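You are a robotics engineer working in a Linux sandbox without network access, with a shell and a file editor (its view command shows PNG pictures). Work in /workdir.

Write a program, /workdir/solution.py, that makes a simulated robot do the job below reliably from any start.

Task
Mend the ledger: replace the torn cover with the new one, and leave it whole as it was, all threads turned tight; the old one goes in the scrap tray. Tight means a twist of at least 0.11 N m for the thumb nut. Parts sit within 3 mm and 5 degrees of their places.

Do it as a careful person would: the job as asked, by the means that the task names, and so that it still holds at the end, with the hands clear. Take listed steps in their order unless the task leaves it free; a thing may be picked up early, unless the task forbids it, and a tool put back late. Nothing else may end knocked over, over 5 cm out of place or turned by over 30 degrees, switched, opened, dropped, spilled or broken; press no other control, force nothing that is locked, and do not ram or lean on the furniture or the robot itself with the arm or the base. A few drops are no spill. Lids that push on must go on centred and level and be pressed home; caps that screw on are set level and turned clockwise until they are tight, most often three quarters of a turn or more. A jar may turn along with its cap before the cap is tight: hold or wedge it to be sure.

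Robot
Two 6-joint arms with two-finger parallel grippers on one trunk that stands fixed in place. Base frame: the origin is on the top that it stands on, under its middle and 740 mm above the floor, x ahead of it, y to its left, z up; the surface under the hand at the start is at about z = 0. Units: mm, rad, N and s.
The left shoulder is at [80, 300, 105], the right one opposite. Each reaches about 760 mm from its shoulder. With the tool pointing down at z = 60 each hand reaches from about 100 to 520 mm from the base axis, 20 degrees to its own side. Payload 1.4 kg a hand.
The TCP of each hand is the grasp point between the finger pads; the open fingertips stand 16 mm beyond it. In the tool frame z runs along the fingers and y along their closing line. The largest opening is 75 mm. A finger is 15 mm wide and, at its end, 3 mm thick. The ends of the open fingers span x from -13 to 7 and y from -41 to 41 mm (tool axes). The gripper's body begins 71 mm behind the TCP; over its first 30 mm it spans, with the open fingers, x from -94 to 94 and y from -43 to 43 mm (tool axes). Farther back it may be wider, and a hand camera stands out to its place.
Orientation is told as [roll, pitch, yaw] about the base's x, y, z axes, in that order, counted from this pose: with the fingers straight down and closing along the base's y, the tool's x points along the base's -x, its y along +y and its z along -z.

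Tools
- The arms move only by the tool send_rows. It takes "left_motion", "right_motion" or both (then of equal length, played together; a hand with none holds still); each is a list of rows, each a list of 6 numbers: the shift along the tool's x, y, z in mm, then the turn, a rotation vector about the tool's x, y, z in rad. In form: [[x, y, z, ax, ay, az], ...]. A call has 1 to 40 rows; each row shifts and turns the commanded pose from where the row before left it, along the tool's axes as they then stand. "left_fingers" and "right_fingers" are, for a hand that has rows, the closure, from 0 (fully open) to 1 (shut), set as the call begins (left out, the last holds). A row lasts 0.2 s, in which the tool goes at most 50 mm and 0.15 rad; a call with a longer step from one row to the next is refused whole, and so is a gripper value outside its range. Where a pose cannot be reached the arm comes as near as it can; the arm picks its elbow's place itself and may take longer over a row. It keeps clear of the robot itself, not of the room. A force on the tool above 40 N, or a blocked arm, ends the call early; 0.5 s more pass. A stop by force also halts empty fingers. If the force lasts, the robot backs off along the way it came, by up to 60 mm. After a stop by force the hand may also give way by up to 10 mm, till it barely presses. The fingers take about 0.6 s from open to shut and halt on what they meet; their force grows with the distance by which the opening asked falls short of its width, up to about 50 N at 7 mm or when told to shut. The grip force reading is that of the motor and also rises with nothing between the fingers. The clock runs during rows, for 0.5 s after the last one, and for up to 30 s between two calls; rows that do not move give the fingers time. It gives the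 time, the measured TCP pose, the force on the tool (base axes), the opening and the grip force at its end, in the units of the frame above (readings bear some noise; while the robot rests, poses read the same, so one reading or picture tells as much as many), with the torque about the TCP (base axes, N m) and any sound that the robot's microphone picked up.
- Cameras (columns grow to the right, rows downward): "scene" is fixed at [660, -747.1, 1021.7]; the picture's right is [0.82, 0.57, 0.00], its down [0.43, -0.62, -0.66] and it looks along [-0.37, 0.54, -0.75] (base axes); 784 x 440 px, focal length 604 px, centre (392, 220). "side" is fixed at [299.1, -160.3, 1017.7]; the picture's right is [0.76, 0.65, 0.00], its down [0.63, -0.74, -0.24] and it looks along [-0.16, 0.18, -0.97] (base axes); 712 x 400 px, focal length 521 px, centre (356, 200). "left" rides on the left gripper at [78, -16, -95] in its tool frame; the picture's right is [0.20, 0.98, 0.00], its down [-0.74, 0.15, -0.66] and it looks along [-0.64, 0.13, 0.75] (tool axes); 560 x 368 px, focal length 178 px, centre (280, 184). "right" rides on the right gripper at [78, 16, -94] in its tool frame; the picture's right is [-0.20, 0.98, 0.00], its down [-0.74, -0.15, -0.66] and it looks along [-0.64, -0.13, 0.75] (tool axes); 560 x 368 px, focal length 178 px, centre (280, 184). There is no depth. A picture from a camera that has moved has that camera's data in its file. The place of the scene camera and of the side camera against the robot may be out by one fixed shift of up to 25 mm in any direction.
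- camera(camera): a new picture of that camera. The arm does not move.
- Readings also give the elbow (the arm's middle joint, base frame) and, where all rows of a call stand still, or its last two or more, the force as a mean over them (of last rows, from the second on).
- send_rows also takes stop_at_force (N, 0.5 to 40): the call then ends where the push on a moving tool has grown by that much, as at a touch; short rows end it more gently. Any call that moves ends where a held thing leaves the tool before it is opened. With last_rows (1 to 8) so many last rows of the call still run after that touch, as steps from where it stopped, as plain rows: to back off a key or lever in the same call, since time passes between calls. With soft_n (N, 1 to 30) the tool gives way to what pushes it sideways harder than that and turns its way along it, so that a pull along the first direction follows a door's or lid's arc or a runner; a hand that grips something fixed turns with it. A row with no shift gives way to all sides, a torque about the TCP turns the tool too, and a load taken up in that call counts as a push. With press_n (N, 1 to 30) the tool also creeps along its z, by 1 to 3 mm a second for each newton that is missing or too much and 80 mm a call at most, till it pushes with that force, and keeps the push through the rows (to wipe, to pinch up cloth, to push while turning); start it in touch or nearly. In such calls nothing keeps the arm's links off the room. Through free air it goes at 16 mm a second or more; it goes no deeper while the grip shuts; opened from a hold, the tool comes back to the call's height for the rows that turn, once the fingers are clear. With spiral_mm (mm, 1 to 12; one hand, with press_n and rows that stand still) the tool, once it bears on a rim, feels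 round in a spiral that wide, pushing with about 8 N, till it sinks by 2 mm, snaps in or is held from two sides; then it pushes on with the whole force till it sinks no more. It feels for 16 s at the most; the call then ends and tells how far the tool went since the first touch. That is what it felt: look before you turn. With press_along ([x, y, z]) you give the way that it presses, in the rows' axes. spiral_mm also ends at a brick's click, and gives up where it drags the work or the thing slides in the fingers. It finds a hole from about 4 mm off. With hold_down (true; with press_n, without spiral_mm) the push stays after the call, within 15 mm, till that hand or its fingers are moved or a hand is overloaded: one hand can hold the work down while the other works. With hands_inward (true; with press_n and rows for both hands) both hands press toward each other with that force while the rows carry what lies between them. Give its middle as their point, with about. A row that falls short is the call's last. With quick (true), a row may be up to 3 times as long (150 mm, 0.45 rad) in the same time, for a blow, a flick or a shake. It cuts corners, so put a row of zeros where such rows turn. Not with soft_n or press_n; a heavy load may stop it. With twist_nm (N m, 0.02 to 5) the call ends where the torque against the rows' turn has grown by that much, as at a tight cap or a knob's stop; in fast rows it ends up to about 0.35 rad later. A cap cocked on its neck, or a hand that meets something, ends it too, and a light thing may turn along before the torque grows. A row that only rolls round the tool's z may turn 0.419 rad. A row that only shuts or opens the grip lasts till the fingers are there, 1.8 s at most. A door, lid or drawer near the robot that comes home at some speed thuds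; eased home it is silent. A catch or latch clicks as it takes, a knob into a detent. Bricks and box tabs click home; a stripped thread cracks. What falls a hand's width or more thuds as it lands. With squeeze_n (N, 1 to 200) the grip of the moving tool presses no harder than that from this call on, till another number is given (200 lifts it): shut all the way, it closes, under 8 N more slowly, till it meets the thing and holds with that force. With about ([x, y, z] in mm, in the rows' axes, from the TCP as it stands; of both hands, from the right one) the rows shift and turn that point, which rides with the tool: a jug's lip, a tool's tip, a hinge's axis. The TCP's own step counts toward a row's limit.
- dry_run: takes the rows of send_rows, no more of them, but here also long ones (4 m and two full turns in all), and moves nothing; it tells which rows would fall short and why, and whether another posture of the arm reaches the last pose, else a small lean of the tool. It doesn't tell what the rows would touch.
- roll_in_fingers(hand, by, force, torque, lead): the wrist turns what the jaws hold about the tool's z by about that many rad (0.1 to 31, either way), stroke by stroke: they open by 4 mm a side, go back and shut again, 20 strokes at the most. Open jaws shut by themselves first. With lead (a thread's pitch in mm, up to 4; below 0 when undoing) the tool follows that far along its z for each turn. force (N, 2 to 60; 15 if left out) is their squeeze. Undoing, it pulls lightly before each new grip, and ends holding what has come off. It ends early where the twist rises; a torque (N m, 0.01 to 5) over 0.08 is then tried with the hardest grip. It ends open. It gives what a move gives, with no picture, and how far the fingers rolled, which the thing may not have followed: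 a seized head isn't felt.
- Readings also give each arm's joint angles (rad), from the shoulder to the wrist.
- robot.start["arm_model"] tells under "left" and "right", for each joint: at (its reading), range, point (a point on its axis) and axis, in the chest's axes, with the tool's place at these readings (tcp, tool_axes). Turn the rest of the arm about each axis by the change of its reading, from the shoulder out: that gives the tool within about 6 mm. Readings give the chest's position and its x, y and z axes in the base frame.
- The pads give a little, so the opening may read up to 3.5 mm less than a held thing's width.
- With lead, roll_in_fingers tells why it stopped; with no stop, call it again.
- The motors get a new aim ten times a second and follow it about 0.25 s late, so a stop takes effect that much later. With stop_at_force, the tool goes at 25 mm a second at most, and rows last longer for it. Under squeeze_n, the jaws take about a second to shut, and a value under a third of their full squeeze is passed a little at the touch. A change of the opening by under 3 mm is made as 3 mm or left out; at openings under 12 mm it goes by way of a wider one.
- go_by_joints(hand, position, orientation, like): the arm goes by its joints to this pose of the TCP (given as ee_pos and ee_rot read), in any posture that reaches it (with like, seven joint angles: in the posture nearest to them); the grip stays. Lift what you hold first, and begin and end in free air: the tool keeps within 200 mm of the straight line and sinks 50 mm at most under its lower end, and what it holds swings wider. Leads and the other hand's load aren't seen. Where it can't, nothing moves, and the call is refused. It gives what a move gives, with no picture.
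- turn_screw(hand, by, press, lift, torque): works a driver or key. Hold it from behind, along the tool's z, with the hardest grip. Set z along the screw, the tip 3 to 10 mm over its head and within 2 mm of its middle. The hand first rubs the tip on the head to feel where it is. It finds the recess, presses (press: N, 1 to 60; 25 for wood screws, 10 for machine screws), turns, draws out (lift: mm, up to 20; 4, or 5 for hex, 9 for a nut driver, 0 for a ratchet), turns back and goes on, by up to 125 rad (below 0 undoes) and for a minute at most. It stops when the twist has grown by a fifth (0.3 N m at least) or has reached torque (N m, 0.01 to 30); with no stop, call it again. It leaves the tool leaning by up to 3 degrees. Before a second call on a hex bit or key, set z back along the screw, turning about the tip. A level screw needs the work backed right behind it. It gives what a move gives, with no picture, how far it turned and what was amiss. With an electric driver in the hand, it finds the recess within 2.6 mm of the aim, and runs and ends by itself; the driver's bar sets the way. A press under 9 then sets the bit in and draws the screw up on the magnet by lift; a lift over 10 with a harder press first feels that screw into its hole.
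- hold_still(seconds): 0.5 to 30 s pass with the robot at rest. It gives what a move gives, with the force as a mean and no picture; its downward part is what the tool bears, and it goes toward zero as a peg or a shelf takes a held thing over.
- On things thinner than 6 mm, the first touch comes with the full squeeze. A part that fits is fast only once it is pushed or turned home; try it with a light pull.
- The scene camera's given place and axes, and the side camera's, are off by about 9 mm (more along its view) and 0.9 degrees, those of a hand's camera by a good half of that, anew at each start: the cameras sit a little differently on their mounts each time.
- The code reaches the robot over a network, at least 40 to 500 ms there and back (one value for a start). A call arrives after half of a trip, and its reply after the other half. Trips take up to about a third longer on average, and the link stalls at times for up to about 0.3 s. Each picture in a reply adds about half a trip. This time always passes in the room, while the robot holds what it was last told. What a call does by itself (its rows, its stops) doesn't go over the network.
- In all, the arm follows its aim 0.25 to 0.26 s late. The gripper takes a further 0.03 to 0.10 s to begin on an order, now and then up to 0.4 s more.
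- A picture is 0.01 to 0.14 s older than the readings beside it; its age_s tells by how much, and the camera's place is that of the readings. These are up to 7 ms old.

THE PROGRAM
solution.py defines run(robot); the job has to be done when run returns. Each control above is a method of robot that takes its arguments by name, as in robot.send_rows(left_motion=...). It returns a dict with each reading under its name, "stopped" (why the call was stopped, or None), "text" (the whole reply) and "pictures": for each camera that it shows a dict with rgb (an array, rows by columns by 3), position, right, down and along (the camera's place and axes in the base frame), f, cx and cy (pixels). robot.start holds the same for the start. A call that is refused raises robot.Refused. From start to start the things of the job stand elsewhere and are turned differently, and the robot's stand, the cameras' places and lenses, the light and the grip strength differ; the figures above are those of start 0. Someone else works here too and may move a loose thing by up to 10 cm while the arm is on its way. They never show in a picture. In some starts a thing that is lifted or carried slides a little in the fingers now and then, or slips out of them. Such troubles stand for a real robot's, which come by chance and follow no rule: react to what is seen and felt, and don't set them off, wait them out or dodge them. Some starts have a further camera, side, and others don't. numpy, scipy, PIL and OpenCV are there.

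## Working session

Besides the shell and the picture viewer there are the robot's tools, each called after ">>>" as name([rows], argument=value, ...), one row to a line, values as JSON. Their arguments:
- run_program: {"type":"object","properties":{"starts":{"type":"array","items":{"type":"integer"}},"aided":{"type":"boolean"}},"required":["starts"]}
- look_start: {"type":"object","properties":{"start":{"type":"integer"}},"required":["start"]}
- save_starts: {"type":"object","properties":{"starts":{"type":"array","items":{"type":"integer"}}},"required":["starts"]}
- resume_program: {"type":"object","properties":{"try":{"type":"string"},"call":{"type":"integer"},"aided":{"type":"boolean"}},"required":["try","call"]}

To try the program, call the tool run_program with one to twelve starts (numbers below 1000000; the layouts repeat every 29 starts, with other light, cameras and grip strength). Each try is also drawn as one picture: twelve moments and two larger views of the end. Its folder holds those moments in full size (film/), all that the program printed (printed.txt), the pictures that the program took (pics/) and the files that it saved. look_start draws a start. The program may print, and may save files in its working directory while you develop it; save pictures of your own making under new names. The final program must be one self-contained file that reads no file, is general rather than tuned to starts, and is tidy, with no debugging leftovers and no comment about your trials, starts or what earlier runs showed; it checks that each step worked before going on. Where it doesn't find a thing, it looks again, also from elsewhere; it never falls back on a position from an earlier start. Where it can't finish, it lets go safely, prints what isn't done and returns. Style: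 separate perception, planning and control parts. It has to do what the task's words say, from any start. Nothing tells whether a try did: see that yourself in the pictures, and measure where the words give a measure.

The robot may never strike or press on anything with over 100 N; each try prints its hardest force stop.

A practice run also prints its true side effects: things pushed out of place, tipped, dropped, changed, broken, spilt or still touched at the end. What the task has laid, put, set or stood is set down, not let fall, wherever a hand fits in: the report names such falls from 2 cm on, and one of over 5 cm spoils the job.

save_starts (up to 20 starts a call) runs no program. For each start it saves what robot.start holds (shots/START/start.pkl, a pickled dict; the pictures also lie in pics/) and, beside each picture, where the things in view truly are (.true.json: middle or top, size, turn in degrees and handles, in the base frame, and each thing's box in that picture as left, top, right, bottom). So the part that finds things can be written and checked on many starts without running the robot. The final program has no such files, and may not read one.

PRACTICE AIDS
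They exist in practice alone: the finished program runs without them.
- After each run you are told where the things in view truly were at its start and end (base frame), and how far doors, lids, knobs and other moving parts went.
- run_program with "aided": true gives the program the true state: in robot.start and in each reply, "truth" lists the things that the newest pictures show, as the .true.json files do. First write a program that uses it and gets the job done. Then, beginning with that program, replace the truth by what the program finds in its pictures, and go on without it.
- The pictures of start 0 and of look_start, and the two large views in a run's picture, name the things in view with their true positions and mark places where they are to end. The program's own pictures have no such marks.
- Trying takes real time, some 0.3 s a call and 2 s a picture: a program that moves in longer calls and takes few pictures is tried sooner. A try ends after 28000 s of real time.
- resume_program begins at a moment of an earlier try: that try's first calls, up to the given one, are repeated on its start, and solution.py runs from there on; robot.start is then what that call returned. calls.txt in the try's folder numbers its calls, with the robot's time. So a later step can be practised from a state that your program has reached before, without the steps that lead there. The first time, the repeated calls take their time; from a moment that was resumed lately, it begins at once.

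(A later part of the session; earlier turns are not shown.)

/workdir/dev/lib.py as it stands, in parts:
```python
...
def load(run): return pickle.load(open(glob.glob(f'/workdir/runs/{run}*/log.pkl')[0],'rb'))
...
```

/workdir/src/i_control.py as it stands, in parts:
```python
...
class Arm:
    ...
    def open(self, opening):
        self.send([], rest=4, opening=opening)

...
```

```bash
cd /workdir && cut -c1-210 runs/013_start5/trace.txt | sed -n 25,175p
```

```text
 22 sight l scrap tray True (296.6 193.2 0.0 y89.7 t0.0) 116/0.89 116/0.89 116/0.89 117/0.90 116/0.89 117/0.90 116/0.89 115/0.88 117/0.90 115/0.88 46/0.33 79/0.45 90/0.52 85/0.48 80/0.45 78/0.44 80/0.45 76/0.43
 22 sight l scrap tray True (291.6 192.1 0.0 y89.6 t0.0) 71/0.93 <305 195 0 y90 t0>
 22 sight l scrap tray True (296.1 194.2 0.0 y89.9 t0.0) 126/0.95 <305 195 0 y90 t0>
 22 STEP 1 at call 22
 22 == take_nut_off t=46 0
 24 sight l torn cover True (231.6 -79.1 27.0 y79.2 t0.0) 161/1.00 <241 -78 27 y79 t0>
 26 sight l torn cover True (231.3 -79.3 27.0 y79.2 t0.0) 169/0.95 <241 -78 27 y79 t0>
 28 sight l torn cover True (231.2 -79.3 27.0 y79.2 t0.0) 185/1.00 <241 -78 27 y79 t0>
 30 sight l torn cover True (232.2 -79.6 27.0 y79.2 t0.0) 169/0.97 <241 -78 27 y79 t0>
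 32 sight l torn cover True (232.2 -79.5 27.0 y79.2 t0.0) 177/1.00 <241 -78 27 y79 t0>
 32 == close_in t=73 left torn cover 40
 33   send l {'opening': 40} (176.5 2.9 81.2 y177.6 t0.4) lag [-0.3 -0.3 0.5 | 0.1 -0.2 -0.7] F [ 0.87 -2.2   0.76] M [0.03 0.01 0.01] w 40.0 
 34 sight l torn cover True (231.9 -79.4 27.0 y79.1 t0.0) 126/0.98 <241 -78 27 y79 t0>
 36 sight l torn cover True (232.0 -79.6 27.0 y79.1 t0.0) 123/0.98 <241 -78 27 y79 t0>
 40   settled [0.4 1.1 -0.1 | -0.1 0.1 -0.0]
 42   send l {'opening': 0} (173.9 1.2 59.2 y45.0 t0.3) lag [1.7 0.9 -1.6 | -0.3 0.2 0.7] F [ 0.1 -0.3  1.1] M [-0.12 -0.18 -0.04] w 22.7 
 43   send l {'opening': 40} (176.3 1.6 57.1 y177.1 t0.4) lag [-0.7 0.7 0.4 | 0.2 -0.2 -0.2] F [ 0.  -1.6  0.4] M [ 0.01 -0.01  0.01] w 39.7 
 44   send l {'opening': 0} (174.2 1.4 58.3 y45.1 t0.3) lag [1.0 0.7 0.0 | -0.3 0.0 0.6] F [ 1.2 -0.6  0.1] M [-0.17 -0.15 -0.03] w 23.0 
 45   send l {'opening': 40} (176.2 1.2 56.8 y177.3 t0.5) lag [-0.7 1.0 1.6 | 0.4 -0.2 -0.5] F [-0.2  0.2 -0.6] M [ 0.03 -0.03  0.02] w 40.0 
 46   send l {'opening': 0} (175.0 1.6 57.9 y45.2 t0.5) lag [0.3 0.4 1.2 | -0.5 -0.0 0.5] F [-1.2 -0.1  0. ] M [-0.15 -0.22 -0.04] w 23.0 
 47   send l {'opening': 40} (175.9 1.7 57.7 y177.1 t0.3) lag [-1.1 0.6 1.0 | 0.1 -0.2 -0.2] F [-0.3  2.2 -0.8] M [-0.03 -0.04  0.03] w 40.0 
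 48 sight l torn cover True (232.8 -79.2 27.0 y79.8 t0.0) 120/1.00 <241 -79 27 y80 t0>
 48 nut on post (176.7 1.2 41.0 y79.8 t0.1) exp 40.9 <322 -23 39 y80 t0> <185 2 41 y33 t0>
 49   send l {'opening': 0} (174.2 0.7 59.2 y45.2 t0.2) lag [1.5 0.4 0.3 | 0.0 0.3 0.5] F [ 0.8 -2.5  1.8] M [ 0.03 -0.07 -0.06] w 22.7 
 50   send l {'opening': 40} (176.1 0.8 59.2 y177.4 t0.4) lag [-0.5 1.1 0.4 | 0.3 -0.1 -0.5] F [-0.2 -0.8  0.1] M [-0.02 -0.03 -0.03] w 39.7 
 51   send l {'opening': 0} (174.5 0.5 60.1 y45.5 t0.3) lag [1.4 -0.0 0.1 | -0.2 0.2 0.2] F [ 1.8 -1.7  2.6] M [ 0.09 -0.04 -0.06] w 23.0 
 52   send l {'opening': 40} (176.8 0.4 59.0 y177.0 t0.2) lag [0.2 1.6 0.9 | 0.1 -0.1 -0.1] F [ 0.1 -0.3  0.6] M [ 0.03 -0.03 -0.02] w 40.0 
 53   send l {'opening': 0} (173.6 -0.1 60.1 y45.1 t0.2) lag [2.5 0.3 0.7 | -0.1 0.2 0.6] F [0.7 0.1 1.1] M [-0.17 -0.21 -0.06] w 23.0 
 54   send l {'opening': 40} (175.5 0.7 58.7 y177.1 t0.3) lag [-1.1 1.3 1.9 | 0.2 -0.1 -0.2] F [ 0.4 -0.5  0.3] M [-0.03  0.01  0.06] w 40.0 
 55 sight l torn cover True (233.0 -79.6 27.0 y80.1 t0.0) 116/0.97 <241 -79 27 y80 t0>
 55 nut on post (176.3 0.4 42.4 y80.1 t0.1) exp 42.8 <322 -23 39 y80 t0> <184 2 43 y-2 t0>
 56   send l {'opening': 0} (173.3 0.1 59.6 y45.3 t0.3) lag [1.6 0.9 1.9 | -0.3 -0.0 0.4] F [ 0.5  2.5 -0.1] M [-0.24 -0.16 -0.05] w 22.7 
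 57   send l {'opening': 40} (175.5 1.0 58.9 y177.1 t0.3) lag [-1.1 0.3 2.4 | 0.2 -0.2 -0.3] F [-0.6  0.9 -0.2] M [-0.01  0.    0.04] w 39.7 
 58   send l {'opening': 0} (173.4 -0.2 60.3 y45.4 t0.2) lag [2.0 0.7 1.8 | -0.1 0.2 0.3] F [ 1.  -2.   1.6] M [ 0.02 -0.1  -0.01] w 23.0 
 59   send l {'opening': 40} (175.6 -0.6 60.5 y177.0 t0.3) lag [-0.8 1.8 1.7 | 0.2 -0.2 -0.1] F [ 0.2 -0.6 -0.3] M [-0.02 -0.01  0.04] w 40.0 
 60   send l {'opening': 0} (173.4 -0.2 61.2 y45.3 t0.2) lag [1.8 0.6 1.3 | -0.1 0.1 0.4] F [ 1.7 -2.4  1.4] M [ 0.01 -0.09 -0.06] w 23.0 
 61   send l {'opening': 40} (175.0 0.1 59.9 y177.0 t0.2) lag [-1.3 1.1 2.6 | 0.1 -0.0 -0.1] F [-0.8 -1.9  1. ] M [0.03 0.01 0.01] w 40.0 
 62 sight l torn cover True (232.8 -80.5 27.0 y79.9 t0.0) 109/0.89 109/0.89 56/0.45 14/0.18 26/0.22 <241 -80 27 y80 t0>
 62 nut on post (176.1 -0.1 44.5 y79.9 t0.0) exp 44.7 <322 -23 39 y80 t0> <184 1 45 y-37 t0>
 63   send l {'opening': 0} (173.4 -0.5 60.9 y45.2 t0.6) lag [1.6 1.1 2.7 | -0.6 -0.1 0.6] F [-0.4  1.6  0.6] M [-0.02  0.01 -0.02] w 22.7 
 64   send l {'stop_at_force': 4.5} (173.4 0.5 69.4 y45.5 t0.8) lag [0.9 1.8 5.4 | -0.7 -0.1 0.2] F [-0.3 -0.1 -0.6] M [-0.05  0.06  0.  ] w 22.7 
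 64 == carry t=245 left
 66 held thumb nut [-0.1 0.2 1.1 | 0.1 -0.4 0.0] <322 -23 39 y80 t0> <182 2 57 y-168 t1>
 66   settled [1.0 1.3 0.5 | -0.6 -0.4 -0.4]
 68 held thumb nut [-0.1 -0.3 0.5 | 0.2 -0.2 0.0] <322 -23 39 y80 t0> <109 69 11 y67 t1>
 68 == set_down t=255 left 42
 70   settled [1.1 -0.7 -0.1 | 0.1 -0.0 0.3]
 71   send l {'stop_at_force': 4} (100.1 68.7 16.2 y-80.5 t0.3) lag [-0.4 -1.2 0.1 | 0.1 -0.2 -0.1] F [-0.8  1.1 -1.1] M [ 0.02 -0.02  0.  ] w 22.7 STOP row 6 (left hand): the force on the tool changed by as mu
 72   send l {'opening': 42} (100.1 68.8 16.0 y-80.5 t0.3) lag [-0.5 -1.5 -0.0 | -0.1 -0.4 -0.1] F [-0.16 -0.13 -0.16] M [-0.01 -0.01  0.01] w 41.9 
 74 sight l thumb nut True (100.1 68.5 0.0 y-80.5 t0.0) 24/1.00 <322 -23 39 y80 t0> <109 69 0 y66 t0>
 74 STEP 2 at call 74
 74 == take_nut_off t=265 1
 74 == close_in t=265 left torn cover 40
 74   reset [0.4 -0.6 1.8 | -0.2 0.4 -0.4]
 76   send l {'opening': 40} (311.6 -24.5 83.2 y-166.7 t0.2) lag [-1.0 -0.3 -1.3 | -0.4 0.1 0.1] F [-1.43  2.11 -0.79] M [-0.02 -0.01  0.  ] w 41.9 
 77 sight l torn cover True (231.7 -80.9 27.0 y79.7 t0.0) 65/0.98 <241 -80 27 y80 t0>
 79 sight l torn cover True (231.7 -81.3 27.0 y79.7 t0.0) 62/0.97 <241 -80 27 y80 t0>
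 82   settled [0.2 -0.2 0.8 | 0.1 -0.0 0.0]
 84   send l {'stop_at_force': 4} (313.0 -25.2 56.6 y-166.6 t0.1) lag [-0.5 -0.0 -2.4 | -0.3 0.1 0.3] F [ 0.2  0.7 -0.6] M [ 0.   -0.02 -0.01] w 41.9 
 85   send l {'opening': 0} (312.2 -26.2 57.0 y62.0 t0.2) lag [0.2 -0.4 0.8 | -0.1 0.0 0.5] F [ 4.2 -3.6  2.8] M [ 0.17  0.14 -0.07] w 23.0 
 86   send l {'opening': 40} (312.3 -25.0 55.9 y-166.2 t0.3) lag [-1.0 -0.0 1.4 | 0.3 0.0 -0.2] F [ 1.  -0.8  0.1] M [0.02 0.01 0.02] w 40.0 
 87   send l {'opening': 0} (311.4 -25.9 57.3 y61.4 t0.3) lag [0.3 0.5 1.2 | -0.2 -0.2 1.0] F [ 1.5 -0.3  1.7] M [-0.09 -0.19 -0.05] w 22.7 
 88   send l {'opening': 40} (313.1 -24.9 55.6 y-166.3 t0.5) lag [-0.5 0.2 2.4 | 0.4 -0.1 -0.1] F [-1.2  1.5 -0.8] M [-0.03 -0.04 -0.03] w 39.7 
 89   send l {'opening': 0} (312.2 -25.9 57.7 y61.6 t0.2) lag [-0.2 -0.2 1.3 | -0.1 -0.1 0.9] F [ 1.8 -2.1  0.7] M [-0.03 -0.19 -0.05] w 23.0 
 90   send l {'opening': 40} (313.3 -26.3 57.3 y-166.2 t0.3) lag [-0.6 1.5 1.8 | 0.3 0.0 -0.2] F [ 1.3 -0.8  0.1] M [0.05 0.01 0.03] w 40.0 
 91 sight l torn cover True (232.8 -81.3 27.0 y79.8 t0.0) 56/0.93 <241 -80 27 y80 t0>
 91 nut on post (314.3 -25.7 41.5 y79.8 t0.0) exp 40.9 <322 -24 41 y44 t0> <109 69 0 y66 t0>
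 92   send l {'opening': 0} (311.6 -26.7 58.1 y61.7 t0.3) lag [1.4 0.9 1.2 | -0.2 -0.1 0.7] F [ 2.6 -2.8  1. ] M [ 0.09  0.02 -0.02] w 22.7 
 93   send l {'opening': 40} (313.5 -25.9 56.8 y-166.4 t0.4) lag [-1.4 0.9 2.8 | 0.4 -0.1 0.0] F [-1.5  1.8 -1.2] M [-0.06 -0.02  0.05] w 39.7 
 94   send l {'opening': 0} (312.5 -26.4 58.6 y61.7 t0.7) lag [0.7 0.3 1.8 | -0.6 -0.2 0.7] F [ 3.1 -4.8  1.9] M [ 0.    0.04 -0.02] w 22.7 
 95   send l {'opening': 40} (313.2 -26.7 56.9 y-166.5 t0.4) lag [-1.9 1.7 3.1 | 0.3 -0.1 0.1] F [ 2.3 -3.   0.8] M [-0.03  0.07 -0.03] w 39.7 
 96   send l {'opening': 0} (311.7 -27.4 58.0 y61.6 t0.5) lag [2.2 0.7 3.0 | -0.4 -0.1 0.9] F [-2.4  0.3 -0.3] M [-0.01 -0.07 -0.04] w 23.0 
 97   send l {'opening': 40} (314.9 -25.2 58.1 y-166.3 t0.5) lag [0.1 0.6 2.5 | 0.4 -0.1 -0.1] F [ 2.  -2.4 -0.2] M [0.06 0.01 0.03] w 40.0 
 98 sight l torn cover False  46/0.78 46/0.78 34/0.54 
 98 nut on post (314.4 -26.1 43.1 y79.8 t0.1) exp 42.8 <322 -25 43 y8 t0> <109 69 0 y66 t0>
 99   send l {'opening': 0} (312.3 -27.8 59.4 y61.6 t0.4) lag [2.3 -0.1 2.2 | -0.3 0.2 0.9] F [ 0.8 -1.8  1.5] M [-0.05 -0.2   0.02] w 23.0 
100   send l {'opening': 40} (314.2 -26.6 58.6 y-166.0 t0.5) lag [-0.7 1.8 2.7 | 0.4 -0.1 -0.4] F [ 1.3 -1.9  0.7] M [ 0.01 -0.01  0.  ] w 40.0 
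101   send l {'opening': 0} (311.9 -28.3 59.7 y61.8 t0.3) lag [2.9 -0.0 2.1 | -0.1 0.2 0.7] F [ 1.4 -1.6  2.5] M [ 0.02 -0.04 -0.05] w 22.7 
102   send l {'opening': 40} (314.6 -26.3 58.3 y-166.4 t0.4) lag [-0.2 1.6 3.5 | 0.3 -0.1 0.0] F [ 0.7 -1.4 -0.5] M [0.07 0.   0.04] w 39.7 
103   send l {'opening': 0} (312.0 -28.4 60.0 y61.5 t0.3) lag [3.0 -0.1 2.8 | -0.2 0.3 1.0] F [ 3.8 -3.6  0.4] M [ 0.07  0.09 -0.02] w 23.0 
104   send l {'opening': 40} (315.1 -26.6 58.9 y-166.3 t0.2) lag [0.1 2.0 3.6 | 0.1 -0.0 -0.1] F [ 0.5 -2.3  0.3] M [-0.01  0.    0.02] w 40.0 
105 sight l torn cover False  46/0.77 45/0.76 33/0.52 
105 nut on post (314.8 -26.7 44.4 y79.8 t0.1) exp 44.7 <323 -26 45 y-27 t0> <109 69 0 y66 t0>
106   send l {'opening': 0} (313.4 -27.8 60.3 y62.0 t0.2) lag [1.7 -1.1 3.2 | -0.2 0.1 0.5] F [ 3.1 -3.6  0.6] M [ 0.04  0.   -0.03] w 22.7 
107   send l {'stop_at_force': 4.5} (312.6 -27.2 63.9 y62.0 t0.5) lag [1.9 0.1 0.0 | -0.4 0.1 0.5] F [-1.6  1.9 -0.6] M [-0.03 -0.02  0.04] w 22.7 STOP row 6 (left hand): the force on the tool changed by as muc
108   send l {'opening': 40} (312.9 -27.1 61.4 y-166.5 t0.5) lag [-2.1 1.9 1.7 | 0.4 -0.0 0.1] F [ 2.5 -3.6  1.9] M [0.01 0.04 0.03] w 39.7 
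109   send l {'opening': 0} (327.8 -33.0 62.4 y-14.4 t3.4) lag [-16.5 -3.6 1.2 | 0.6 -3.5 -0.6] F [ 0.3  0.3 -1. ] M [ 0.   -0.02  0.03] w 0.0 STOP row 25 (left hand): the held thing left the tool; the commande
110 !! trouble the thumb nut slipped from the left hand
110 == recover t=457
111   send l {'opening': 46} (328.2 -31.4 62.5 y-13.5 t3.2) lag [-16.2 -2.7 1.4 | 0.6 -3.3 0.0] F [ 0.48 -0.32  0.13] M [-0.01 -0.01  0.  ] w 46.4 
112 == find t=461 torn cover
112   reset [-14.2 -4.0 0.3 | 1.1 -3.2 0.3]
116 sight r torn cover True (230.9 -82.3 27.0 y79.7 t0.0) 180/0.91 <240 -81 27 y80 t0>
116 == take_nut_off t=471 1
117 == close_in t=477 left torn cover 40
118   send l {'opening': 40} (311.2 -26.0 82.7 y-166.3 t0.1) lag [-1.5 0.3 -0.6 | -0.2 0.1 -0.4] F [-0.26  0.46 -0.4 ] M [ 0.    0.04 -0.03] w 41.3 
119 sight l torn cover True (231.1 -82.4 27.0 y79.6 t0.0) 52/0.81 52/0.81 37/0.51 <240 -81 27 y80 t0>
121 sight l torn cover True (231.2 -82.0 27.0 y79.8 t0.0) 50/0.81 50/0.81 36/0.55 <240 -81 27 y80 t0>
125   settled [-0.4 -0.1 1.1 | 0.2 -0.1 0.1]
127   send l {'opening': 0} (311.2 -26.6 56.9 y60.5 t0.3) lag [0.1 0.0 0.9 | -0.0 -0.3 1.6] F [ 1.8 -1.3  1.7] M [-0.04 -0.1  -0.25] w 22.7 
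128   send l {'opening': 40} (312.6 -26.0 54.6 y-166.7 t0.3) lag [-0.6 0.7 2.8 | 0.1 -0.0 -0.0] F [ 3.2 -3.   1.6] M [ 0.01  0.04 -0.01] w 39.7 
129   send l {'opening': 0} (326.5 -31.9 55.9 y-16.8 t3.4) lag [-16.5 -1.3 2.4 | 0.3 -3.6 -0.2] F [ 0.2 -0.1  0.2] M [ 0.    0.   -0.02] w 0.0 STOP row 25 (left hand): the held thing left the tool; the commande
131   send l {'opening': 40} (328.5 -49.5 60.3 y-167.4 t6.3) lag [9.3 28.3 -2.6 | -6.1 2.5 0.7] F [ 1.05 -3.75  1.31] M [-0.01  0.07  0.1 ] w 40.6 
132   send l {'opening': 0} (322.3 -31.4 55.1 y61.6 t2.5) lag [-0.5 -12.3 3.9 | 2.6 -0.5 0.4] F [ 3.3 -3.6  0.1] M [ 0.03  0.03 -0.02] w 0.0 
133   send l {'opening': 40} (330.7 -45.5 60.0 y-167.1 t5.6) lag [12.4 24.8 -1.5 | -5.1 2.9 0.4] F [-0.4 -0.1  0. ] M [-0.03 -0.01  0.11] w 39.7 
134 sight l torn cover True (260.8 -104.4 27.0 y109.5 t0.0) 20/0.36 60/0.90 27/0.30 <271 -106 27 y109 t0>
134 nut on post None exp 40.9 <313 -16 44 y158 t5> <109 69 0 y66 t0>
135   send l {'opening': 0} (319.1 -17.3 55.4 y61.9 t3.0) lag [-6.2 -15.6 3.9 | 2.9 -1.3 0.2] F [ 1.9 -1.5  0.6] M [ 0.04 -0.02 -0.04] w 0.0 
136   send l {'opening': 40} (314.0 -39.3 58.6 y-167.4 t5.2) lag [3.4 26.9 0.5 | -5.4 1.1 0.7] F [-0.5 -4.4  1.8] M [ 0.04 -0.01  0.11] w 39.7 
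137   send l {'opening': 0} (315.1 -20.4 56.0 y61.7 t2.6) lag [-1.6 -13.3 4.2 | 2.7 -0.6 0.4] F [ 1.1 -1.   0. ] M [ 0.    0.03 -0.01] w 0.0 
138   send l {'opening': 40} (318.4 -32.1 59.1 y-167.3 t4.5) lag [9.5 20.8 0.7 | -4.3 2.0 0.6] F [ 0.7 -2.5  1.9] M [0.   0.02 0.09] w 39.7 
139   send l {'opening': 0} (316.1 -19.1 55.8 y61.8 t2.3) lag [-3.2 -13.6 5.1 | 2.4 -0.5 0.3] F [-0.1  0.   0.2] M [ 0.02  0.01 -0.03] w 0.0 
140   send l {'opening': 40} (318.6 -28.0 59.6 y-166.7 t3.8) lag [10.7 16.8 0.8 | -3.4 2.2 -0.0] F [ 1.7 -1.7  0. ] M [-0.02  0.03  0.04] w 40.0 
141 sight l torn cover False  64/0.75 63/0.75 41/0.44 
141 nut on post None exp 42.8 <293 -6 45 y144 t0> <109 69 0 y66 t0>
142   send l {'opening': 0} (315.7 -20.2 55.9 y61.6 t2.3) lag [-2.1 -13.7 5.7 | 2.4 -0.5 0.4] F [ 1.2 -1.  -0.1] M [ 0.    0.   -0.04] w 0.0 
143   send l {'opening': 40} (317.8 -28.1 59.5 y-166.8 t4.0) lag [9.9 16.7 1.6 | -3.4 2.4 0.1] F [ 0.1 -2.   1.1] M [-0.06  0.04  0.04] w 40.0 
144   send l {'opening': 0} (314.3 -20.9 57.7 y61.6 t2.5) lag [-0.8 -12.8 4.4 | 2.6 -0.6 0.4] F [ 3.8 -3.   1.2] M [ 0.01  0.05 -0.09] w 0.0 
145   send l {'opening': 40} (317.8 -26.3 59.7 y-167.0 t3.9) lag [10.4 15.0 2.0 | -3.2 2.6 0.3] F [ 1.9 -2.2  1.1] M [-0.04  0.06  0.  ] w 40.0 
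146   send l {'opening': 0} (314.6 -20.8 57.1 y61.7 t2.4) lag [-1.0 -12.9 5.7 | 2.4 -0.6 0.4] F [0.5 0.  0.8] M [-0.01  0.   -0.01] w 0.0 
147   send l {'opening': 40} (316.6 -24.7 60.2 y-166.8 t3.3) lag [9.6 13.0 2.1 | -2.6 2.4 0.0] F [ 0.1 -1.4  0.4] M [-0.04 -0.02 -0.01] w 40.0 
148 sight l torn cover False  63/0.72 65/0.79 43/0.46 
148 nut on post None exp 44.7 <292 -5 45 y145 t0> <109 69 0 y66 t0>
149   send l {'opening': 0} (313.8 -20.8 58.0 y61.5 t2.6) lag [-0.7 -12.3 5.4 | 2.6 -0.6 0.6] F [-1.7  1.2 -0.5] M [-0.05 -0.03 -0.03] w 0.0 
150 !! trouble the thumb nut slipped from the left hand
150 == recover t=658
151   send l {'opening': 46} (315.4 -21.5 68.0 y61.9 t2.7) lag [-0.5 -14.0 6.6 | 2.8 -0.5 0.2] F [-0.03  0.02 -0.39] M [-0.03 -0.02 -0.01] w 45.8 
152 == find t=661 torn cover
153   reset [-1.1 -8.9 3.4 | 2.1 -0.4 -0.2]
157 sight r torn cover True (249.5 -99.0 27.0 y115.7 t0.0) 161/0.98 <259 -97 27 y116 t0>
157 == take_nut_off t=675 1
158 == close_in t=680 left torn cover 40
159   send l {'opening': 40} (282.8 -3.4 83.4 y-167.8 t0.1) lag [0.2 -1.6 -1.4 | -0.2 0.0 -0.6] F [-0.92  1.53  0.  ] M [0.02 0.   0.  ] w 39.7 
160 sight l torn cover True (249.1 -99.1 27.0 y115.5 t0.0) 107/0.89 107/0.89 81/0.47 <259 -97 27 y116 t0>
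162 sight l torn cover True (249.4 -98.9 27.0 y115.6 t0.0) 95/0.86 95/0.86 69/0.44 <259 -97 27 y116 t0>
166   settled [-0.2 0.8 0.6 | 0.2 -0.0 0.1]
168   send l {'opening': 0} (281.9 -5.6 58.0 y59.0 t0.3) lag [-0.9 0.2 -0.2 | -0.2 -0.2 1.5] F [ 2.  -2.9  1.6] M [ 0.04  0.01 -0.19] w 23.0 
169   send l {'opening': 40} (283.6 -5.4 55.6 y-168.0 t0.4) lag [0.3 0.1 1.8 | 0.3 -0.1 -0.4] F [ 1.  -0.7  0.7] M [ 0.    0.01 -0.02] w 40.0 
170   send l {'opening': 0} (281.6 -6.0 57.6 y58.9 t0.5) lag [-0.4 0.3 0.8 | -0.4 -0.2 1.5] F [-1.1  1.1 -0.3] M [-0.01 -0.08 -0.18] w 23.0 
171   send l {'opening': 40} (283.9 -6.7 56.6 y-168.1 t0.4) lag [0.3 1.5 1.5 | 0.3 -0.1 -0.3] F [ 0.1 -1.1  0.2] M [ 0.   -0.02  0.01] w 40.0 
172   send l {'opening': 0} (281.7 -5.8 58.0 y58.7 t0.4) lag [-0.5 0.3 0.7 | -0.2 -0.2 1.8] F [ 1.6 -2.6  1.9] M [ 0.09 -0.02 -0.18] w 23.0 
173   send l {'opening': 40} (283.6 -6.0 57.7 y-167.9 t0.3) lag [0.2 0.8 1.0 | 0.2 -0.1 -0.5] F [ 0.8 -1.3 -0.1] M [0.01 0.03 0.01] w 40.0 
174 sight l torn cover True (250.6 -98.9 27.0 y115.7 t0.0) 87/0.84 87/0.84 67/0.46 <259 -98 27 y116 t0>
174 nut on post (283.4 -6.1 46.0 y115.7 t0.0) exp 40.9 <291 -5 45 y145 t0> <109 69 0 y66 t0>
175   send l {'opening': 0} (281.7 -6.6 58.5 y58.9 t0.4) lag [0.7 0.7 1.2 | -0.3 -0.1 1.5] F [-1.7  1.7  0.4] M [-0.07 -0.12 -0.21] w 23.0 
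176   send l {'opening': 40} (282.8 -6.1 57.9 y-168.2 t0.4) lag [-1.5 0.6 1.5 | 0.3 -0.2 -0.2] F [ 0.3 -0.8  0.2] M [-0.01  0.    0.02] w 40.0 
177   send l {'opening': 0} (281.0 -6.7 59.1 y58.9 t0.7) lag [1.0 1.3 1.3 | -0.5 -0.3 1.5] F [ 2.7 -2.4 -0.2] M [ 0.02  0.01 -0.2 ] w 23.0 
178   send l {'opening': 40} (283.5 -6.0 58.6 y-168.1 t0.3) lag [-0.8 0.6 1.4 | 0.2 -0.1 -0.3] F [ 1.8 -3.5  0.5] M [-0.01  0.06 -0.01] w 40.0 
179   send l {'opening': 0} (282.0 -6.3 59.6 y59.0 t0.5) lag [0.2 0.6 1.4 | -0.4 -0.2 1.4] F [ 2.9 -1.1  1.9] M [ 0.   -0.11 -0.2 ] w 23.0 
180   send l {'opening': 40} (283.8 -6.3 58.1 y-168.1 t0.2) lag [-0.6 1.0 2.6 | 0.1 -0.1 -0.3] F [ 0.6 -1.5  0.5] M [ 0.03 -0.02  0.02] w 40.0 
181 sight l torn cover True (250.4 -99.4 27.0 y115.7 t0.0) 89/0.86 89/0.86 63/0.43 <259 -98 27 y116 t0>
```

```bash
cd /workdir && cat > dev/tr.py <<'E'
import pickle,sys
L=pickle.load(open(f'/workdir/runs/{sys.argv[1]}/log.pkl','rb'))
a,b=int(sys.argv[2]),int(sys.argv[3]);name=sys.argv[4]
last=None
for i,(n,k,r) in enumerate(L):
    if a<=i<=b:
        t=[x for x in r.get('truth',[]) if name in x['name']]
        s=str([{k:v for k,v in x.items() if k not in('box','size','name')} for x in t[:int(sys.argv[5]) if len(sys.argv)>5 else 9]])
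        if s!=last: print(i,n,s[:400])
        last=s
E
python3 dev/tr.py 013_start5 98 175 nut 1; python3 -c "
import pickle
L=pickle.load(open('/workdir/runs/013_start5/log.pkl','rb'))
for i in (107,109,129): print(L[i][2]['text'][:900],'\n')
"; cat runs/013_start5/printed.txt | tail -30
```

```text
98 camera [{'centre': [322.0, -25.0, 50.0], 'yaw': 8.0, 'tilt': 0, 'foot_top_z': [43.0, 56.0]}]
99 send_rows [{'centre': [323.0, -25.0, 50.0], 'yaw': -123.0, 'tilt': 0, 'foot_top_z': [43.0, 57.0]}]
101 send_rows [{'centre': [323.0, -26.0, 51.0], 'yaw': 105.0, 'tilt': 0, 'foot_top_z': [44.0, 58.0]}]
103 send_rows [{'centre': [323.0, -26.0, 51.0], 'yaw': -27.0, 'tilt': 0, 'foot_top_z': [45.0, 58.0]}]
106 send_rows [{'centre': [323.0, -26.0, 52.0], 'yaw': -158.0, 'tilt': 0, 'foot_top_z': [45.0, 59.0]}]
107 send_rows [{'centre': [323.0, -25.0, 56.0], 'yaw': -158.0, 'tilt': 0, 'foot_top_z': [49.0, 63.0]}]
108 send_rows [{'centre': [323.0, -26.0, 52.0], 'yaw': -158.0, 'tilt': 0, 'foot_top_z': [45.0, 58.0]}]
109 send_rows [{'centre': [321.0, -25.0, 52.0], 'yaw': -162.0, 'tilt': 0, 'foot_top_z': [45.0, 58.0]}]
127 send_rows [{'centre': [321.0, -25.0, 52.0], 'yaw': -155.0, 'tilt': 0, 'foot_top_z': [45.0, 59.0]}]
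128 send_rows [{'centre': [321.0, -25.0, 52.0], 'yaw': -155.0, 'tilt': 0, 'foot_top_z': [45.0, 58.0]}]
129 send_rows [{'centre': [319.0, -23.0, 52.0], 'yaw': 179.0, 'tilt': 0, 'foot_top_z': [45.0, 58.0]}]
130 send_rows [{'centre': [316.0, -19.0, 52.0], 'yaw': -53.0, 'tilt': 4, 'foot_top_z': [45.0, 60.0]}]
131 send_rows [{'centre': [316.0, -19.0, 52.0], 'yaw': -52.0, 'tilt': 4, 'foot_top_z': [45.0, 60.0]}]
132 send_rows [{'centre': [315.0, -18.0, 52.0], 'yaw': -49.0, 'tilt': 0, 'foot_top_z': [45.0, 58.0]}]
133 send_rows [{'centre': [313.0, -16.0, 52.0], 'yaw': 158.0, 'tilt': 5, 'foot_top_z': [44.0, 60.0]}]
135 send_rows [{'centre': [313.0, -16.0, 52.0], 'yaw': 132.0, 'tilt': 0, 'foot_top_z': [45.0, 58.0]}]
136 send_rows [{'centre': [299.0, -9.0, 52.0], 'yaw': 143.0, 'tilt': 0, 'foot_top_z': [45.0, 59.0]}]
137 send_rows [{'centre': [299.0, -9.0, 52.0], 'yaw': 143.0, 'tilt': 0, 'foot_top_z': [45.0, 58.0]}]
138 send_rows [{'centre': [294.0, -6.0, 52.0], 'yaw': 144.0, 'tilt': 0, 'foot_top_z': [45.0, 59.0]}]
139 send_rows [{'centre': [294.0, -6.0, 52.0], 'yaw': 144.0, 'tilt': 0, 'foot_top_z': [45.0, 58.0]}]
140 send_rows [{'centre': [293.0, -6.0, 52.0], 'yaw': 144.0, 'tilt': 0, 'foot_top_z': [45.0, 59.0]}]
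142 send_rows [{'centre': [293.0, -6.0, 52.0], 'yaw': 144.0, 'tilt': 0, 'foot_top_z': [45.0, 58.0]}]
143 send_rows [{'centre': [292.0, -5.0, 52.0], 'yaw': 145.0, 'tilt': 0, 'foot_top_z': [45.0, 59.0]}]
144 send_rows [{'centre': [292.0, -5.0, 52.0], 'yaw': 144.0, 'tilt': 0, 'foot_top_z': [45.0, 58.0]}]
145 send_rows [{'centre': [292.0, -5.0, 52.0], 'yaw': 145.0, 'tilt': 0, 'foot_top_z': [45.0, 58.0]}]
146 send_rows [{'centre': [292.0, -5.0, 52.0], 'yaw': 144.0, 'tilt': 0, 'foot_top_z': [45.0, 58.0]}]
147 send_rows [{'centre': [292.0, -5.0, 52.0], 'yaw': 145.0, 'tilt': 0, 'foot_top_z': [45.0, 58.0]}]
149 send_rows [{'centre': [292.0, -5.0, 52.0], 'yaw': 144.0, 'tilt': 0, 'foot_top_z': [45.0, 58.0]}]
151 send_rows [{'centre': [291.0, -5.0, 52.0], 'yaw': 144.0, 'tilt': 0, 'foot_top_z': [45.0, 58.0]}]
168 send_rows [{'centre': [291.0, -5.0, 52.0], 'yaw': 145.0, 'tilt': 0, 'foot_top_z': [45.0, 59.0]}]
169 send_rows [{'centre': [291.0, -5.0, 52.0], 'yaw': 145.0, 'tilt': 0, 'foot_top_z': [45.0, 58.0]}]
170 send_rows [{'centre': [291.0, -5.0, 52.0], 'yaw': 145.0, 'tilt': 0, 'foot_top_z': [45.0, 59.0]}]
171 send_rows [{'centre': [291.0, -5.0, 52.0], 'yaw': 145.0, 'tilt': 0, 'foot_top_z': [45.0, 58.0]}]
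175 send_rows [{'centre': [291.0, -6.0, 52.0], 'yaw': 145.0, 'tilt': 0, 'foot_top_z': [45.0, 59.0]}]
time: 441.1
left_ee_pos: [322.2, -30.8, 68.3]
left_ee_rot: [-0.019, 0.016, 1.112]
left_contact_force: [-1.6, 1.9, -0.6]
left_moment: [-0.03, -0.02, 0.04]
left_gripper_width: 22.7
left_grasp_force: 31.5
left_joint angles: [0.799, 0.511, 0.0, 1.408, 1.199, 1.562, 1.911]
left_elbow: [164.1, 193.0, 335.0]
right_ee_pos: [281.6, -356.7, 162.1]
right_ee_rot: [-0.003, 0.0, -0.249]
right_contact_force: [-0.6, 0.2, -0.3]
right_moment: [0.01, 0.02, -0.01]
right_gripper_width: 74.9
right_grasp_force: 0.0
right_joint angles: [-0.248, 0.01, 0.0, 1.667, 1.464, 1.574, 0.002]
right_elbow: [82.0, -305.9, 368.9]
left joints allow a turn about the tool's z of: [4.014, 0.0]
chest position: [0.1, -0.1, 105.0]
chest axes: [[1.0, 0.0, 0.0], [0.0, 1.0, 0.0], [0.0, 0.0, 1.0]]
stopped in row 6 (left hand): the force on the tool changed by as much as was asked; the commanded pose now lies on the row's line, as far  

time: 455.9
left_ee_pos: [336.6, -37.1, 66.0]
left_ee_rot: [-0.033, -0.084, -0.219]
left_contact_force: [0.3, 0.3, -1.0]
left_moment: [0.0, -0.02, 0.03]
left_gripper_width: 0.0
left_grasp_force: 40.0
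left_joint angles: [0.834, 0.742, 0.0, 1.033, 1.279, 1.593, 0.611]
left_elbow: [192.9, 153.0, 300.0]
right_ee_pos: [281.6, -356.7, 162.1]
right_ee_rot: [-0.003, 0.0, -0.249]
right_contact_force: [0.1, -0.2, -0.2]
right_moment: [-0.01, 0.0, 0.0]
right_gripper_width: 74.9
right_grasp_force: 0.0
right_joint angles: [-0.248, 0.01, 0.0, 1.667, 1.464, 1.574, 0.002]
right_elbow: [82.0, -305.9, 368.9]
left joints allow a turn about the tool's z of: [2.793, -1.396]
chest position: [0.1, -0.1, 105.0]
chest axes: [[1.0, 0.0, 0.0], [0.0, 1.0, 0.0], [0.0, 0.0, 1.0]]
stopped in row 25 (left hand): the held thing left the tool; the commanded pose is now the measured one 

time: 516.5
left_ee_pos: [335.2, -36.2, 59.4]
left_ee_rot: [-0.026, -0.086, -0.26]
left_contact_force: [0.2, -0.1, 0.2]
left_moment: [0.0, 0.0, -0.02]
left_gripper_width: 0.0
left_grasp_force: 39.6
left_joint angles: [0.84, 0.74, 0.0, 1.061, 1.255, 1.595, 0.576]
left_elbow: [191.9, 153.0, 300.1]
right_ee_pos: [280.8, -355.7, 161.7]
right_ee_rot: [-0.002, -0.002, -0.244]
right_contact_force: [-0.1, -0.4, 0.2]
right_moment: [0.01, 0.02, -0.03]
right_gripper_width: 74.9
right_grasp_force: 0.1
right_joint angles: [-0.246, 0.003, 0.0, 1.677, 1.459, 1.573, 0.0]
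right_elbow: [80.0, -305.0, 369.1]
left joints allow a turn about the tool's z of: [2.618, -1.396]
chest position: [0.1, -0.1, 105.0]
chest axes: [[1.0, 0.0, 0.0], [0.0, 1.0, 0.0], [0.0, 0.0, 1.0]]
stopped in row 25 (left hand): the held thing left the tool; the commanded pose is now the measured one 

the thumb nut slipped from the left hand
the thumb nut slipped from the left hand
the thumb nut slipped from the left hand
the thumb nut slipped from the left hand
                                                                ~~~~~~~~^^^^^^^^
  File "solution.py", line 1700, in attempt
    raise Trouble("it does not work")
<run_path>.Trouble: it does not work

calls 237 sim 1070 real 698 troubles 5
```

```bash
cd /workdir && ls runs; grep -l roll_in dev/*.py runs/*/solution.py; grep -h "roll_in" runs/*/calls.txt | cut -c1-250 | head; cut -c1-220 runs/013_start4/trace.txt | sed -n '/STEP 4/,$p' | grep -v "^ *[0-9]* sight r" | tail -75
```

```text
003_start0
004_start0
004_start12
004_start4
005_start1
005_start12
005_start4
006_start1
006_start4
007_start4
008_start4
009_start4
010_start4
011_start4
012_start4
013_start4
013_start5
dev/e4.py
runs/007_start4/solution.py
29 86.0 s roll_in_fingers
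31 131.5 s roll_in_fingers
33 157.4 s roll_in_fingers
190 held new cover [-0.6 -0.1 -0.4 | -0.1 0.1 0.0] <262 -196 8 y108 t1>
192   settled [1.5 1.8 2.3 | -0.5 0.2 -0.0]
194 held new cover [0.0 0.0 0.2 | 0.0 -0.1 -0.0] <287 -22 39 y97 t0>
194 sight l ledger True (296.5 26.6 0.0 y98.0 t0.0) 37/0.93 <303 22 0 y97 t0>
194 == seat_cover t=557 left
201   settled [-0.3 -0.2 -0.2 | -0.1 0.1 0.1]
202   send l {'stop_at_force': 5} (287.3 95.7 58.0 y8.2 t0.2) lag [2.8 1.0 -0.2 | -0.4 0.2 0.1] F [ 0.3 -0.6 -0.6] M [0.04 0.   0.03] w 25.5 STOP row 9 (left hand): the force on the tool changed by as much as w
203   send l {'stop_at_force': 6} (287.2 95.8 53.1 y8.3 t0.3) lag [2.8 1.0 -0.1 | 0.1 -0.1 -0.0] F [-0.3  0.7  0. ] M [ 0.05 -0.01 -0.01] w 25.5 STOP row 7 (left hand): the force on the tool changed by as much as w
204   send l {'opening': 40} (287.2 95.4 53.3 y8.3 t0.2) lag [2.8 0.7 0.0 | 0.1 0.1 -0.0] F [-1.32  0.8   0.18] M [ 0.03  0.01 -0.01] w 39.4 
206 sight l new cover False  106/0.71 89/0.55 25/0.14 49/0.52 42/0.38 
206 STEP 5 at call 206
206 == put_nut_on t=574 0
206 == close_in t=574 left thumb nut 42
206   reset [2.2 1.0 3.5 | -0.5 0.6 0.0]
208   send l {'opening': 42} (109.6 82.5 80.9 y-76.8 t0.3) lag [1.4 -0.4 0.9 | 0.1 0.0 -0.3] F [ 0.39 -1.23  0.2 ] M [ 0.02 -0.02  0.01] w 42.4 
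210 sight l thumb nut True (110.4 80.0 0.0 y-77.5 t0.0) 24/1.00 <429 165 0 y120 t0> <117 77 0 y62 t0>
212 sight l thumb nut True (110.5 80.2 0.0 y-77.5 t0.0) 22/0.92 <429 165 0 y120 t0> <117 77 0 y62 t0>
216   settled [-0.4 0.2 0.6 | -0.0 0.1 0.2]
218   send l {'opening': 0} (110.4 81.0 18.4 y-77.2 t0.2) lag [0.1 0.1 -0.5 | -0.1 0.0 -0.0] F [ 0.33 -0.02  0.73] M [ 0.03  0.01 -0.02] w 22.8 
218 == carry t=590 left
220 held thumb nut [-0.7 -0.4 0.1 | 0.1 -0.1 -0.0] <429 165 0 y120 t0> <116 79 10 y62 t0>
220   settled [2.1 -0.5 0.9 | -0.1 0.2 -0.0]
222 held thumb nut [-0.3 0.0 0.5 | -0.0 -0.2 0.0] <429 165 0 y120 t0> <225 83 60 y-160 t0>
222 sight l new cover True (295.7 26.4 27.0 y99.3 t0.0) 141/0.83 140/0.83 32/0.22 40/0.26 77/0.56 <303 22 27 y98 t4>
231   settled [0.2 0.3 0.6 | -0.2 0.2 -0.1]
232   send l {'stop_at_force': 4} (215.5 83.3 64.2 y60.9 t0.2) lag [0.7 0.8 -0.0 | -0.1 0.2 0.3] F [ 0.  -0.4 -0.4] M [-0.02  0.02 -0.01] w 22.8 STOP row 8 (left hand): the force on the tool changed by as much as w
234   send l {'opening': 40} (217.6 84.5 63.2 y-162.0 t0.7) lag [2.0 0.2 -2.8 | 0.2 0.6 -0.4] F [0.74 0.15 0.77] M [ 0.06 -0.02  0.05] w 40.0 
236 nut on post (216.3 84.9 40.9 y99.3 t0.2) exp 45.0 <429 165 0 y120 t0> <224 82 45 y-9 t0>
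236 STEP 6 at call 236
236 == screw_nut_down t=624 0
236 == close_in t=624 left new cover 40
236   reset [-0.4 1.3 0.4 | 0.3 -0.0 0.3]
239   send l {'opening': 40} (214.1 83.7 84.5 y59.5 t0.4) lag [0.4 0.1 1.6 | -0.1 -0.0 0.6] F [-0.24  0.23 -0.14] M [-0.01  0.01 -0.05] w 40.0 
240 sight l new cover False  133/0.78 133/0.78 37/0.20 48/0.31 85/0.56 
240 !! trouble the new cover is not where it was
240 == recover t=636
241   send l {'opening': 46} (214.6 84.0 84.9 y59.7 t0.4) lag [-0.2 -0.1 1.4 | -0.2 -0.0 0.5] F [-0.21 -0.35 -0.39] M [ 0.01  0.   -0.03] w 46.0 
241 == find t=638 new cover
243 sight l new cover True (297.0 26.9 27.0 y98.4 t0.0) 158/0.84 157/0.84 106/0.55 66/0.47 53/0.43 <302 22 27 y98 t4>
243 == screw_nut_down t=645 0
243 == close_in t=645 left new cover 40
244   send l {'opening': 40} (215.0 86.4 86.3 y60.1 t0.5) lag [-0.1 1.7 -0.2 | -0.2 -0.2 0.6] F [ 1.38 -1.71  0.43] M [ 0.01  0.02 -0.04] w 40.0 
245 sight l new cover False  141/0.80 140/0.80 35/0.22 50/0.32 80/0.55 
245 !! trouble the new cover is not where it was
245 == recover t=652
246   send l {'opening': 46} (215.2 86.4 86.5 y60.4 t0.5) lag [-0.1 1.6 -0.1 | -0.3 -0.2 0.4] F [-0.24  0.16 -0.15] M [-0.01  0.    0.  ] w 46.0 
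246 == find t=654 new cover
248 sight l new cover True (297.3 26.9 27.0 y98.4 t0.0) 157/0.84 156/0.83 107/0.56 61/0.44 53/0.43 <302 22 27 y98 t4>
248 == screw_nut_down t=660 0
248 == close_in t=660 left new cover 40
249   send l {'opening': 40} (216.1 84.7 85.8 y60.6 t0.8) lag [1.0 0.3 0.5 | -0.5 -0.3 0.2] F [ 1.18 -1.08  0.45] M [-0.03  0.01 -0.02] w 40.0 
250 sight l new cover False  142/0.78 142/0.78 39/0.25 47/0.30 74/0.51 
250 !! trouble the new cover is not where it was
250 == recover t=667
251   send l {'opening': 46} (217.4 84.9 85.9 y60.6 t0.5) lag [0.5 -0.7 0.5 | -0.3 -0.1 0.3] F [ 0.44 -0.71  0.5 ] M [0.   0.01 0.03] w 46.0 
251 == find t=669 new cover
253 sight l new cover True (297.3 26.3 27.0 y98.4 t0.0) 154/0.83 154/0.83 107/0.56 63/0.45 52/0.43 <302 22 27 y98 t4>
253 == screw_nut_down t=675 0
253 == close_in t=675 left new cover 40
254   send l {'opening': 40} (215.5 84.6 85.4 y60.1 t0.8) lag [1.1 1.2 0.9 | -0.5 -0.3 0.6] F [ 0.47 -1.2   0.62] M [ 0.03  0.   -0.05] w 40.0 
255 sight l new cover False  138/0.79 138/0.79 34/0.20 45/0.29 87/0.58 
255 !! trouble the new cover is not where it was
255 == recover t=682
256   send l {'opening': 46} (215.6 84.8 85.0 y60.3 t0.5) lag [1.0 1.2 1.2 | -0.2 -0.2 0.3] F [ 0.74 -0.69  0.51] M [0.01 0.01 0.  ] w 46.0 
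256 == find t=684 new cover
258 sight l new cover True (297.5 26.7 27.0 y98.4 t0.0) 154/0.84 154/0.84 106/0.55 66/0.47 48/0.39 <302 22 27 y98 t4>
258 !! trouble it does not work
Traceback (most recent call last):
  File "solution.py", line 1800, in run
  File "solution.py", line 1718, in run
  File "solution.py", line 1712, in mend
  File "solution.py", line 1794, in attempt
  File "solution.py", line 1700, in attempt
<run_path>.Trouble: it does not work
```

```bash
cd /workdir && cat dev/e4.py; python3 -c "
import pickle
L=pickle.load(open('/workdir/runs/007_start4/log.pkl','rb'))
for i,(n,k,r) in enumerate(L):
    if n=='roll_in_fingers': print(i,k,'\n',[l for l in r['text'].split('\n') if not l.startswith(('right','chest'))],[ (x['centre'],x['yaw'],x['tilt']) for x in r.get('truth',[]) if 'nut' in x['name'] or 'torn' in x['name']],'\n')
"; python3 dev/tr.py 013_start4 200 210 'new cover' 1;  python3 dev/tr.py 013_start4 200 210 'ledger' 1; python3 dev/tr.py 013_start4 228 238 'nut' 2
```

```text
def extra(r):
    t=r['text'];return ' | '.join(l for l in t.split('\n') if not any(l.startswith(k) for k in('left_','right_','chest','time')))[:500]
def run(robot):
    np.set_printoptions(suppress=True,precision=2,linewidth=200)
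    robot=Logger(robot);a=Arm(robot,'left');m=cover_edges(G,True,True)
    try:
        O=true_pose(robot.true('torn cover')[0])
        calibrate(a,'torn',m,O)
        for y in (70,):
            O=a.marks['torn'];c=apply(O,(69,y,0));rad=np.arctan2(*(c-a.chain.foot)[1::-1])
            T=down_pose((c[0],c[1],80),rad);a.go(T,still=2,fingers=.45);a.settle(T);a.look('torn',m)
            T=down_pose((c[0],c[1],57.5),rad);a.go(T,line=True,step=6,still=1);print(a.settle(T));a.say('at nut');a.picture()
            for k in range(4):
                r=a.take(robot.roll_in_fingers(hand='left',by=-6.3,force=20,lead=-1.));a.say('roll');print(extra(r));a.picture()
                print([(t['centre'],t['yaw'],t['tilt']) for t in robot.true('thumb nut')+robot.true('post-bound ledger')])
                if a.width<26: break
            a.resync();a.go(shift(z=30)@a.pose(),line=True,step=6);a.say('up');a.picture();robot.camera(camera='scene')
    finally: robot.save()
29 {'hand': 'left', 'by': -6.3, 'force': 20, 'lead': -1.0} 
 ['time: 86.0', 'left_ee_pos: [218.6, 74.7, 64.1]', 'left_ee_rot: [-0.016, -0.066, -0.928]', 'left_contact_force: [-0.4, 0.4, 0.6]', 'left_mean force: [0.06, 0.12, -0.27]', 'left_moment: [0.0, 0.02, -0.01]', 'left_gripper_width: 36.9', 'left_grasp_force: 0.0', 'left_joint angles: [0.946, 0.145, 0.0, 1.902, 1.028, 1.557, 0.017]', 'left_elbow: [94.0, 252.9, 366.0]', 'fingers rolled: -6.301', 'strokes: 5'] [([365.0, 99.0, 46.0], 96.0, 0), ([226.0, 83.0, 47.0], 86.0, 0), ([303.0, 22.0, 33.0], 96.0, 0)] 

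31 {'hand': 'left', 'by': -6.3, 'force': 20, 'lead': -1.0} 
 ['time: 131.5', 'left_ee_pos: [217.5, 74.9, 69.7]', 'left_ee_rot: [-0.007, -0.078, -0.932]', 'left_contact_force: [0.5, 0.1, 0.2]', 'left_mean force: [0.45, -0.55, 0.17]', 'left_moment: [-0.01, -0.03, 0.02]', 'left_gripper_width: 55.8', 'left_grasp_force: 0.0', 'left_joint angles: [0.953, 0.127, 0.0, 1.899, 1.037, 1.566, 0.021]', 'left_elbow: [91.1, 256.0, 366.9]', 'fingers rolled: -6.301', 'strokes: 4'] [([365.0, 99.0, 46.0], 96.0, 0), ([226.0, 83.0, 48.0], 83.0, 0), ([303.0, 22.0, 33.0], 96.0, 0)] 

33 {'hand': 'left', 'by': -6.3, 'force': 20, 'lead': -1.0} 
 ['time: 157.4', 'left_ee_pos: [214.4, 79.1, 73.3]', 'left_ee_rot: [0.051, -0.024, -2.33]', 'left_contact_force: [0.4, 0.5, 1.3]', 'left_mean force: [0.22, 0.23, 1.7]', 'left_moment: [0.03, 0.02, 0.03]', 'left_gripper_width: 0.8', 'left_grasp_force: 0.0', 'left_joint angles: [1.112, 0.007, 0.0, 2.023, 1.056, 1.566, -1.216]', 'left_elbow: [70.0, 279.9, 368.9]', 'fingers rolled: -1.745', 'strokes: 2', 'stopped: the grip shut on nothing'] [([365.0, 99.0, 46.0], 97.0, 0), ([226.0, 83.0, 48.0], 178.0, 0), ([303.0, 22.0, 33.0], 96.0, 0)] 

200 send_rows [{'centre': [304.0, 22.0, 56.0], 'yaw': 97.0, 'tilt': 0, 'foot_top_z': [50.0, 63.0]}]
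201 send_rows [{'centre': [304.0, 22.0, 55.0], 'yaw': 97.0, 'tilt': 0, 'foot_top_z': [48.0, 62.0]}]
202 send_rows [{'centre': [303.0, 22.0, 45.0], 'yaw': 97.0, 'tilt': 0, 'foot_top_z': [38.0, 51.0]}]
203 send_rows [{'centre': [303.0, 22.0, 40.0], 'yaw': 98.0, 'tilt': 4, 'foot_top_z': [27.0, 54.0]}]
200 send_rows [{'centre': [303.0, 22.0, 23.0], 'yaw': 97.0, 'tilt': 0, 'foot_top_z': [0.0, 46.0]}]
228 send_rows [{'centre': [429.0, 165.0, 7.0], 'yaw': 120.0, 'tilt': 0, 'foot_top_z': [0.0, 14.0]}, {'centre': [223.0, 81.0, 55.0], 'yaw': -160.0, 'tilt': 1, 'foot_top_z': [48.0, 61.0]}]
229 send_rows [{'centre': [429.0, 165.0, 7.0], 'yaw': 120.0, 'tilt': 0, 'foot_top_z': [0.0, 14.0]}, {'centre': [221.0, 81.0, 55.0], 'yaw': -160.0, 'tilt': 1, 'foot_top_z': [48.0, 62.0]}]
230 send_rows [{'centre': [429.0, 165.0, 7.0], 'yaw': 120.0, 'tilt': 0, 'foot_top_z': [0.0, 14.0]}, {'centre': [222.0, 81.0, 54.0], 'yaw': -159.0, 'tilt': 0, 'foot_top_z': [47.0, 61.0]}]
232 send_rows [{'centre': [429.0, 165.0, 7.0], 'yaw': 120.0, 'tilt': 0, 'foot_top_z': [0.0, 14.0]}, {'centre': [223.0, 80.0, 53.0], 'yaw': -159.0, 'tilt': 0, 'foot_top_z': [46.0, 60.0]}]
233 send_rows [{'centre': [429.0, 165.0, 7.0], 'yaw': 120.0, 'tilt': 0, 'foot_top_z': [0.0, 14.0]}, {'centre': [224.0, 82.0, 51.0], 'yaw': -9.0, 'tilt': 0, 'foot_top_z': [45.0, 58.0]}]
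234 send_rows [{'centre': [429.0, 165.0, 7.0], 'yaw': 120.0, 'tilt': 0, 'foot_top_z': [0.0, 14.0]}, {'centre': [224.0, 82.0, 52.0], 'yaw': -9.0, 'tilt': 0, 'foot_top_z': [45.0, 58.0]}]
```

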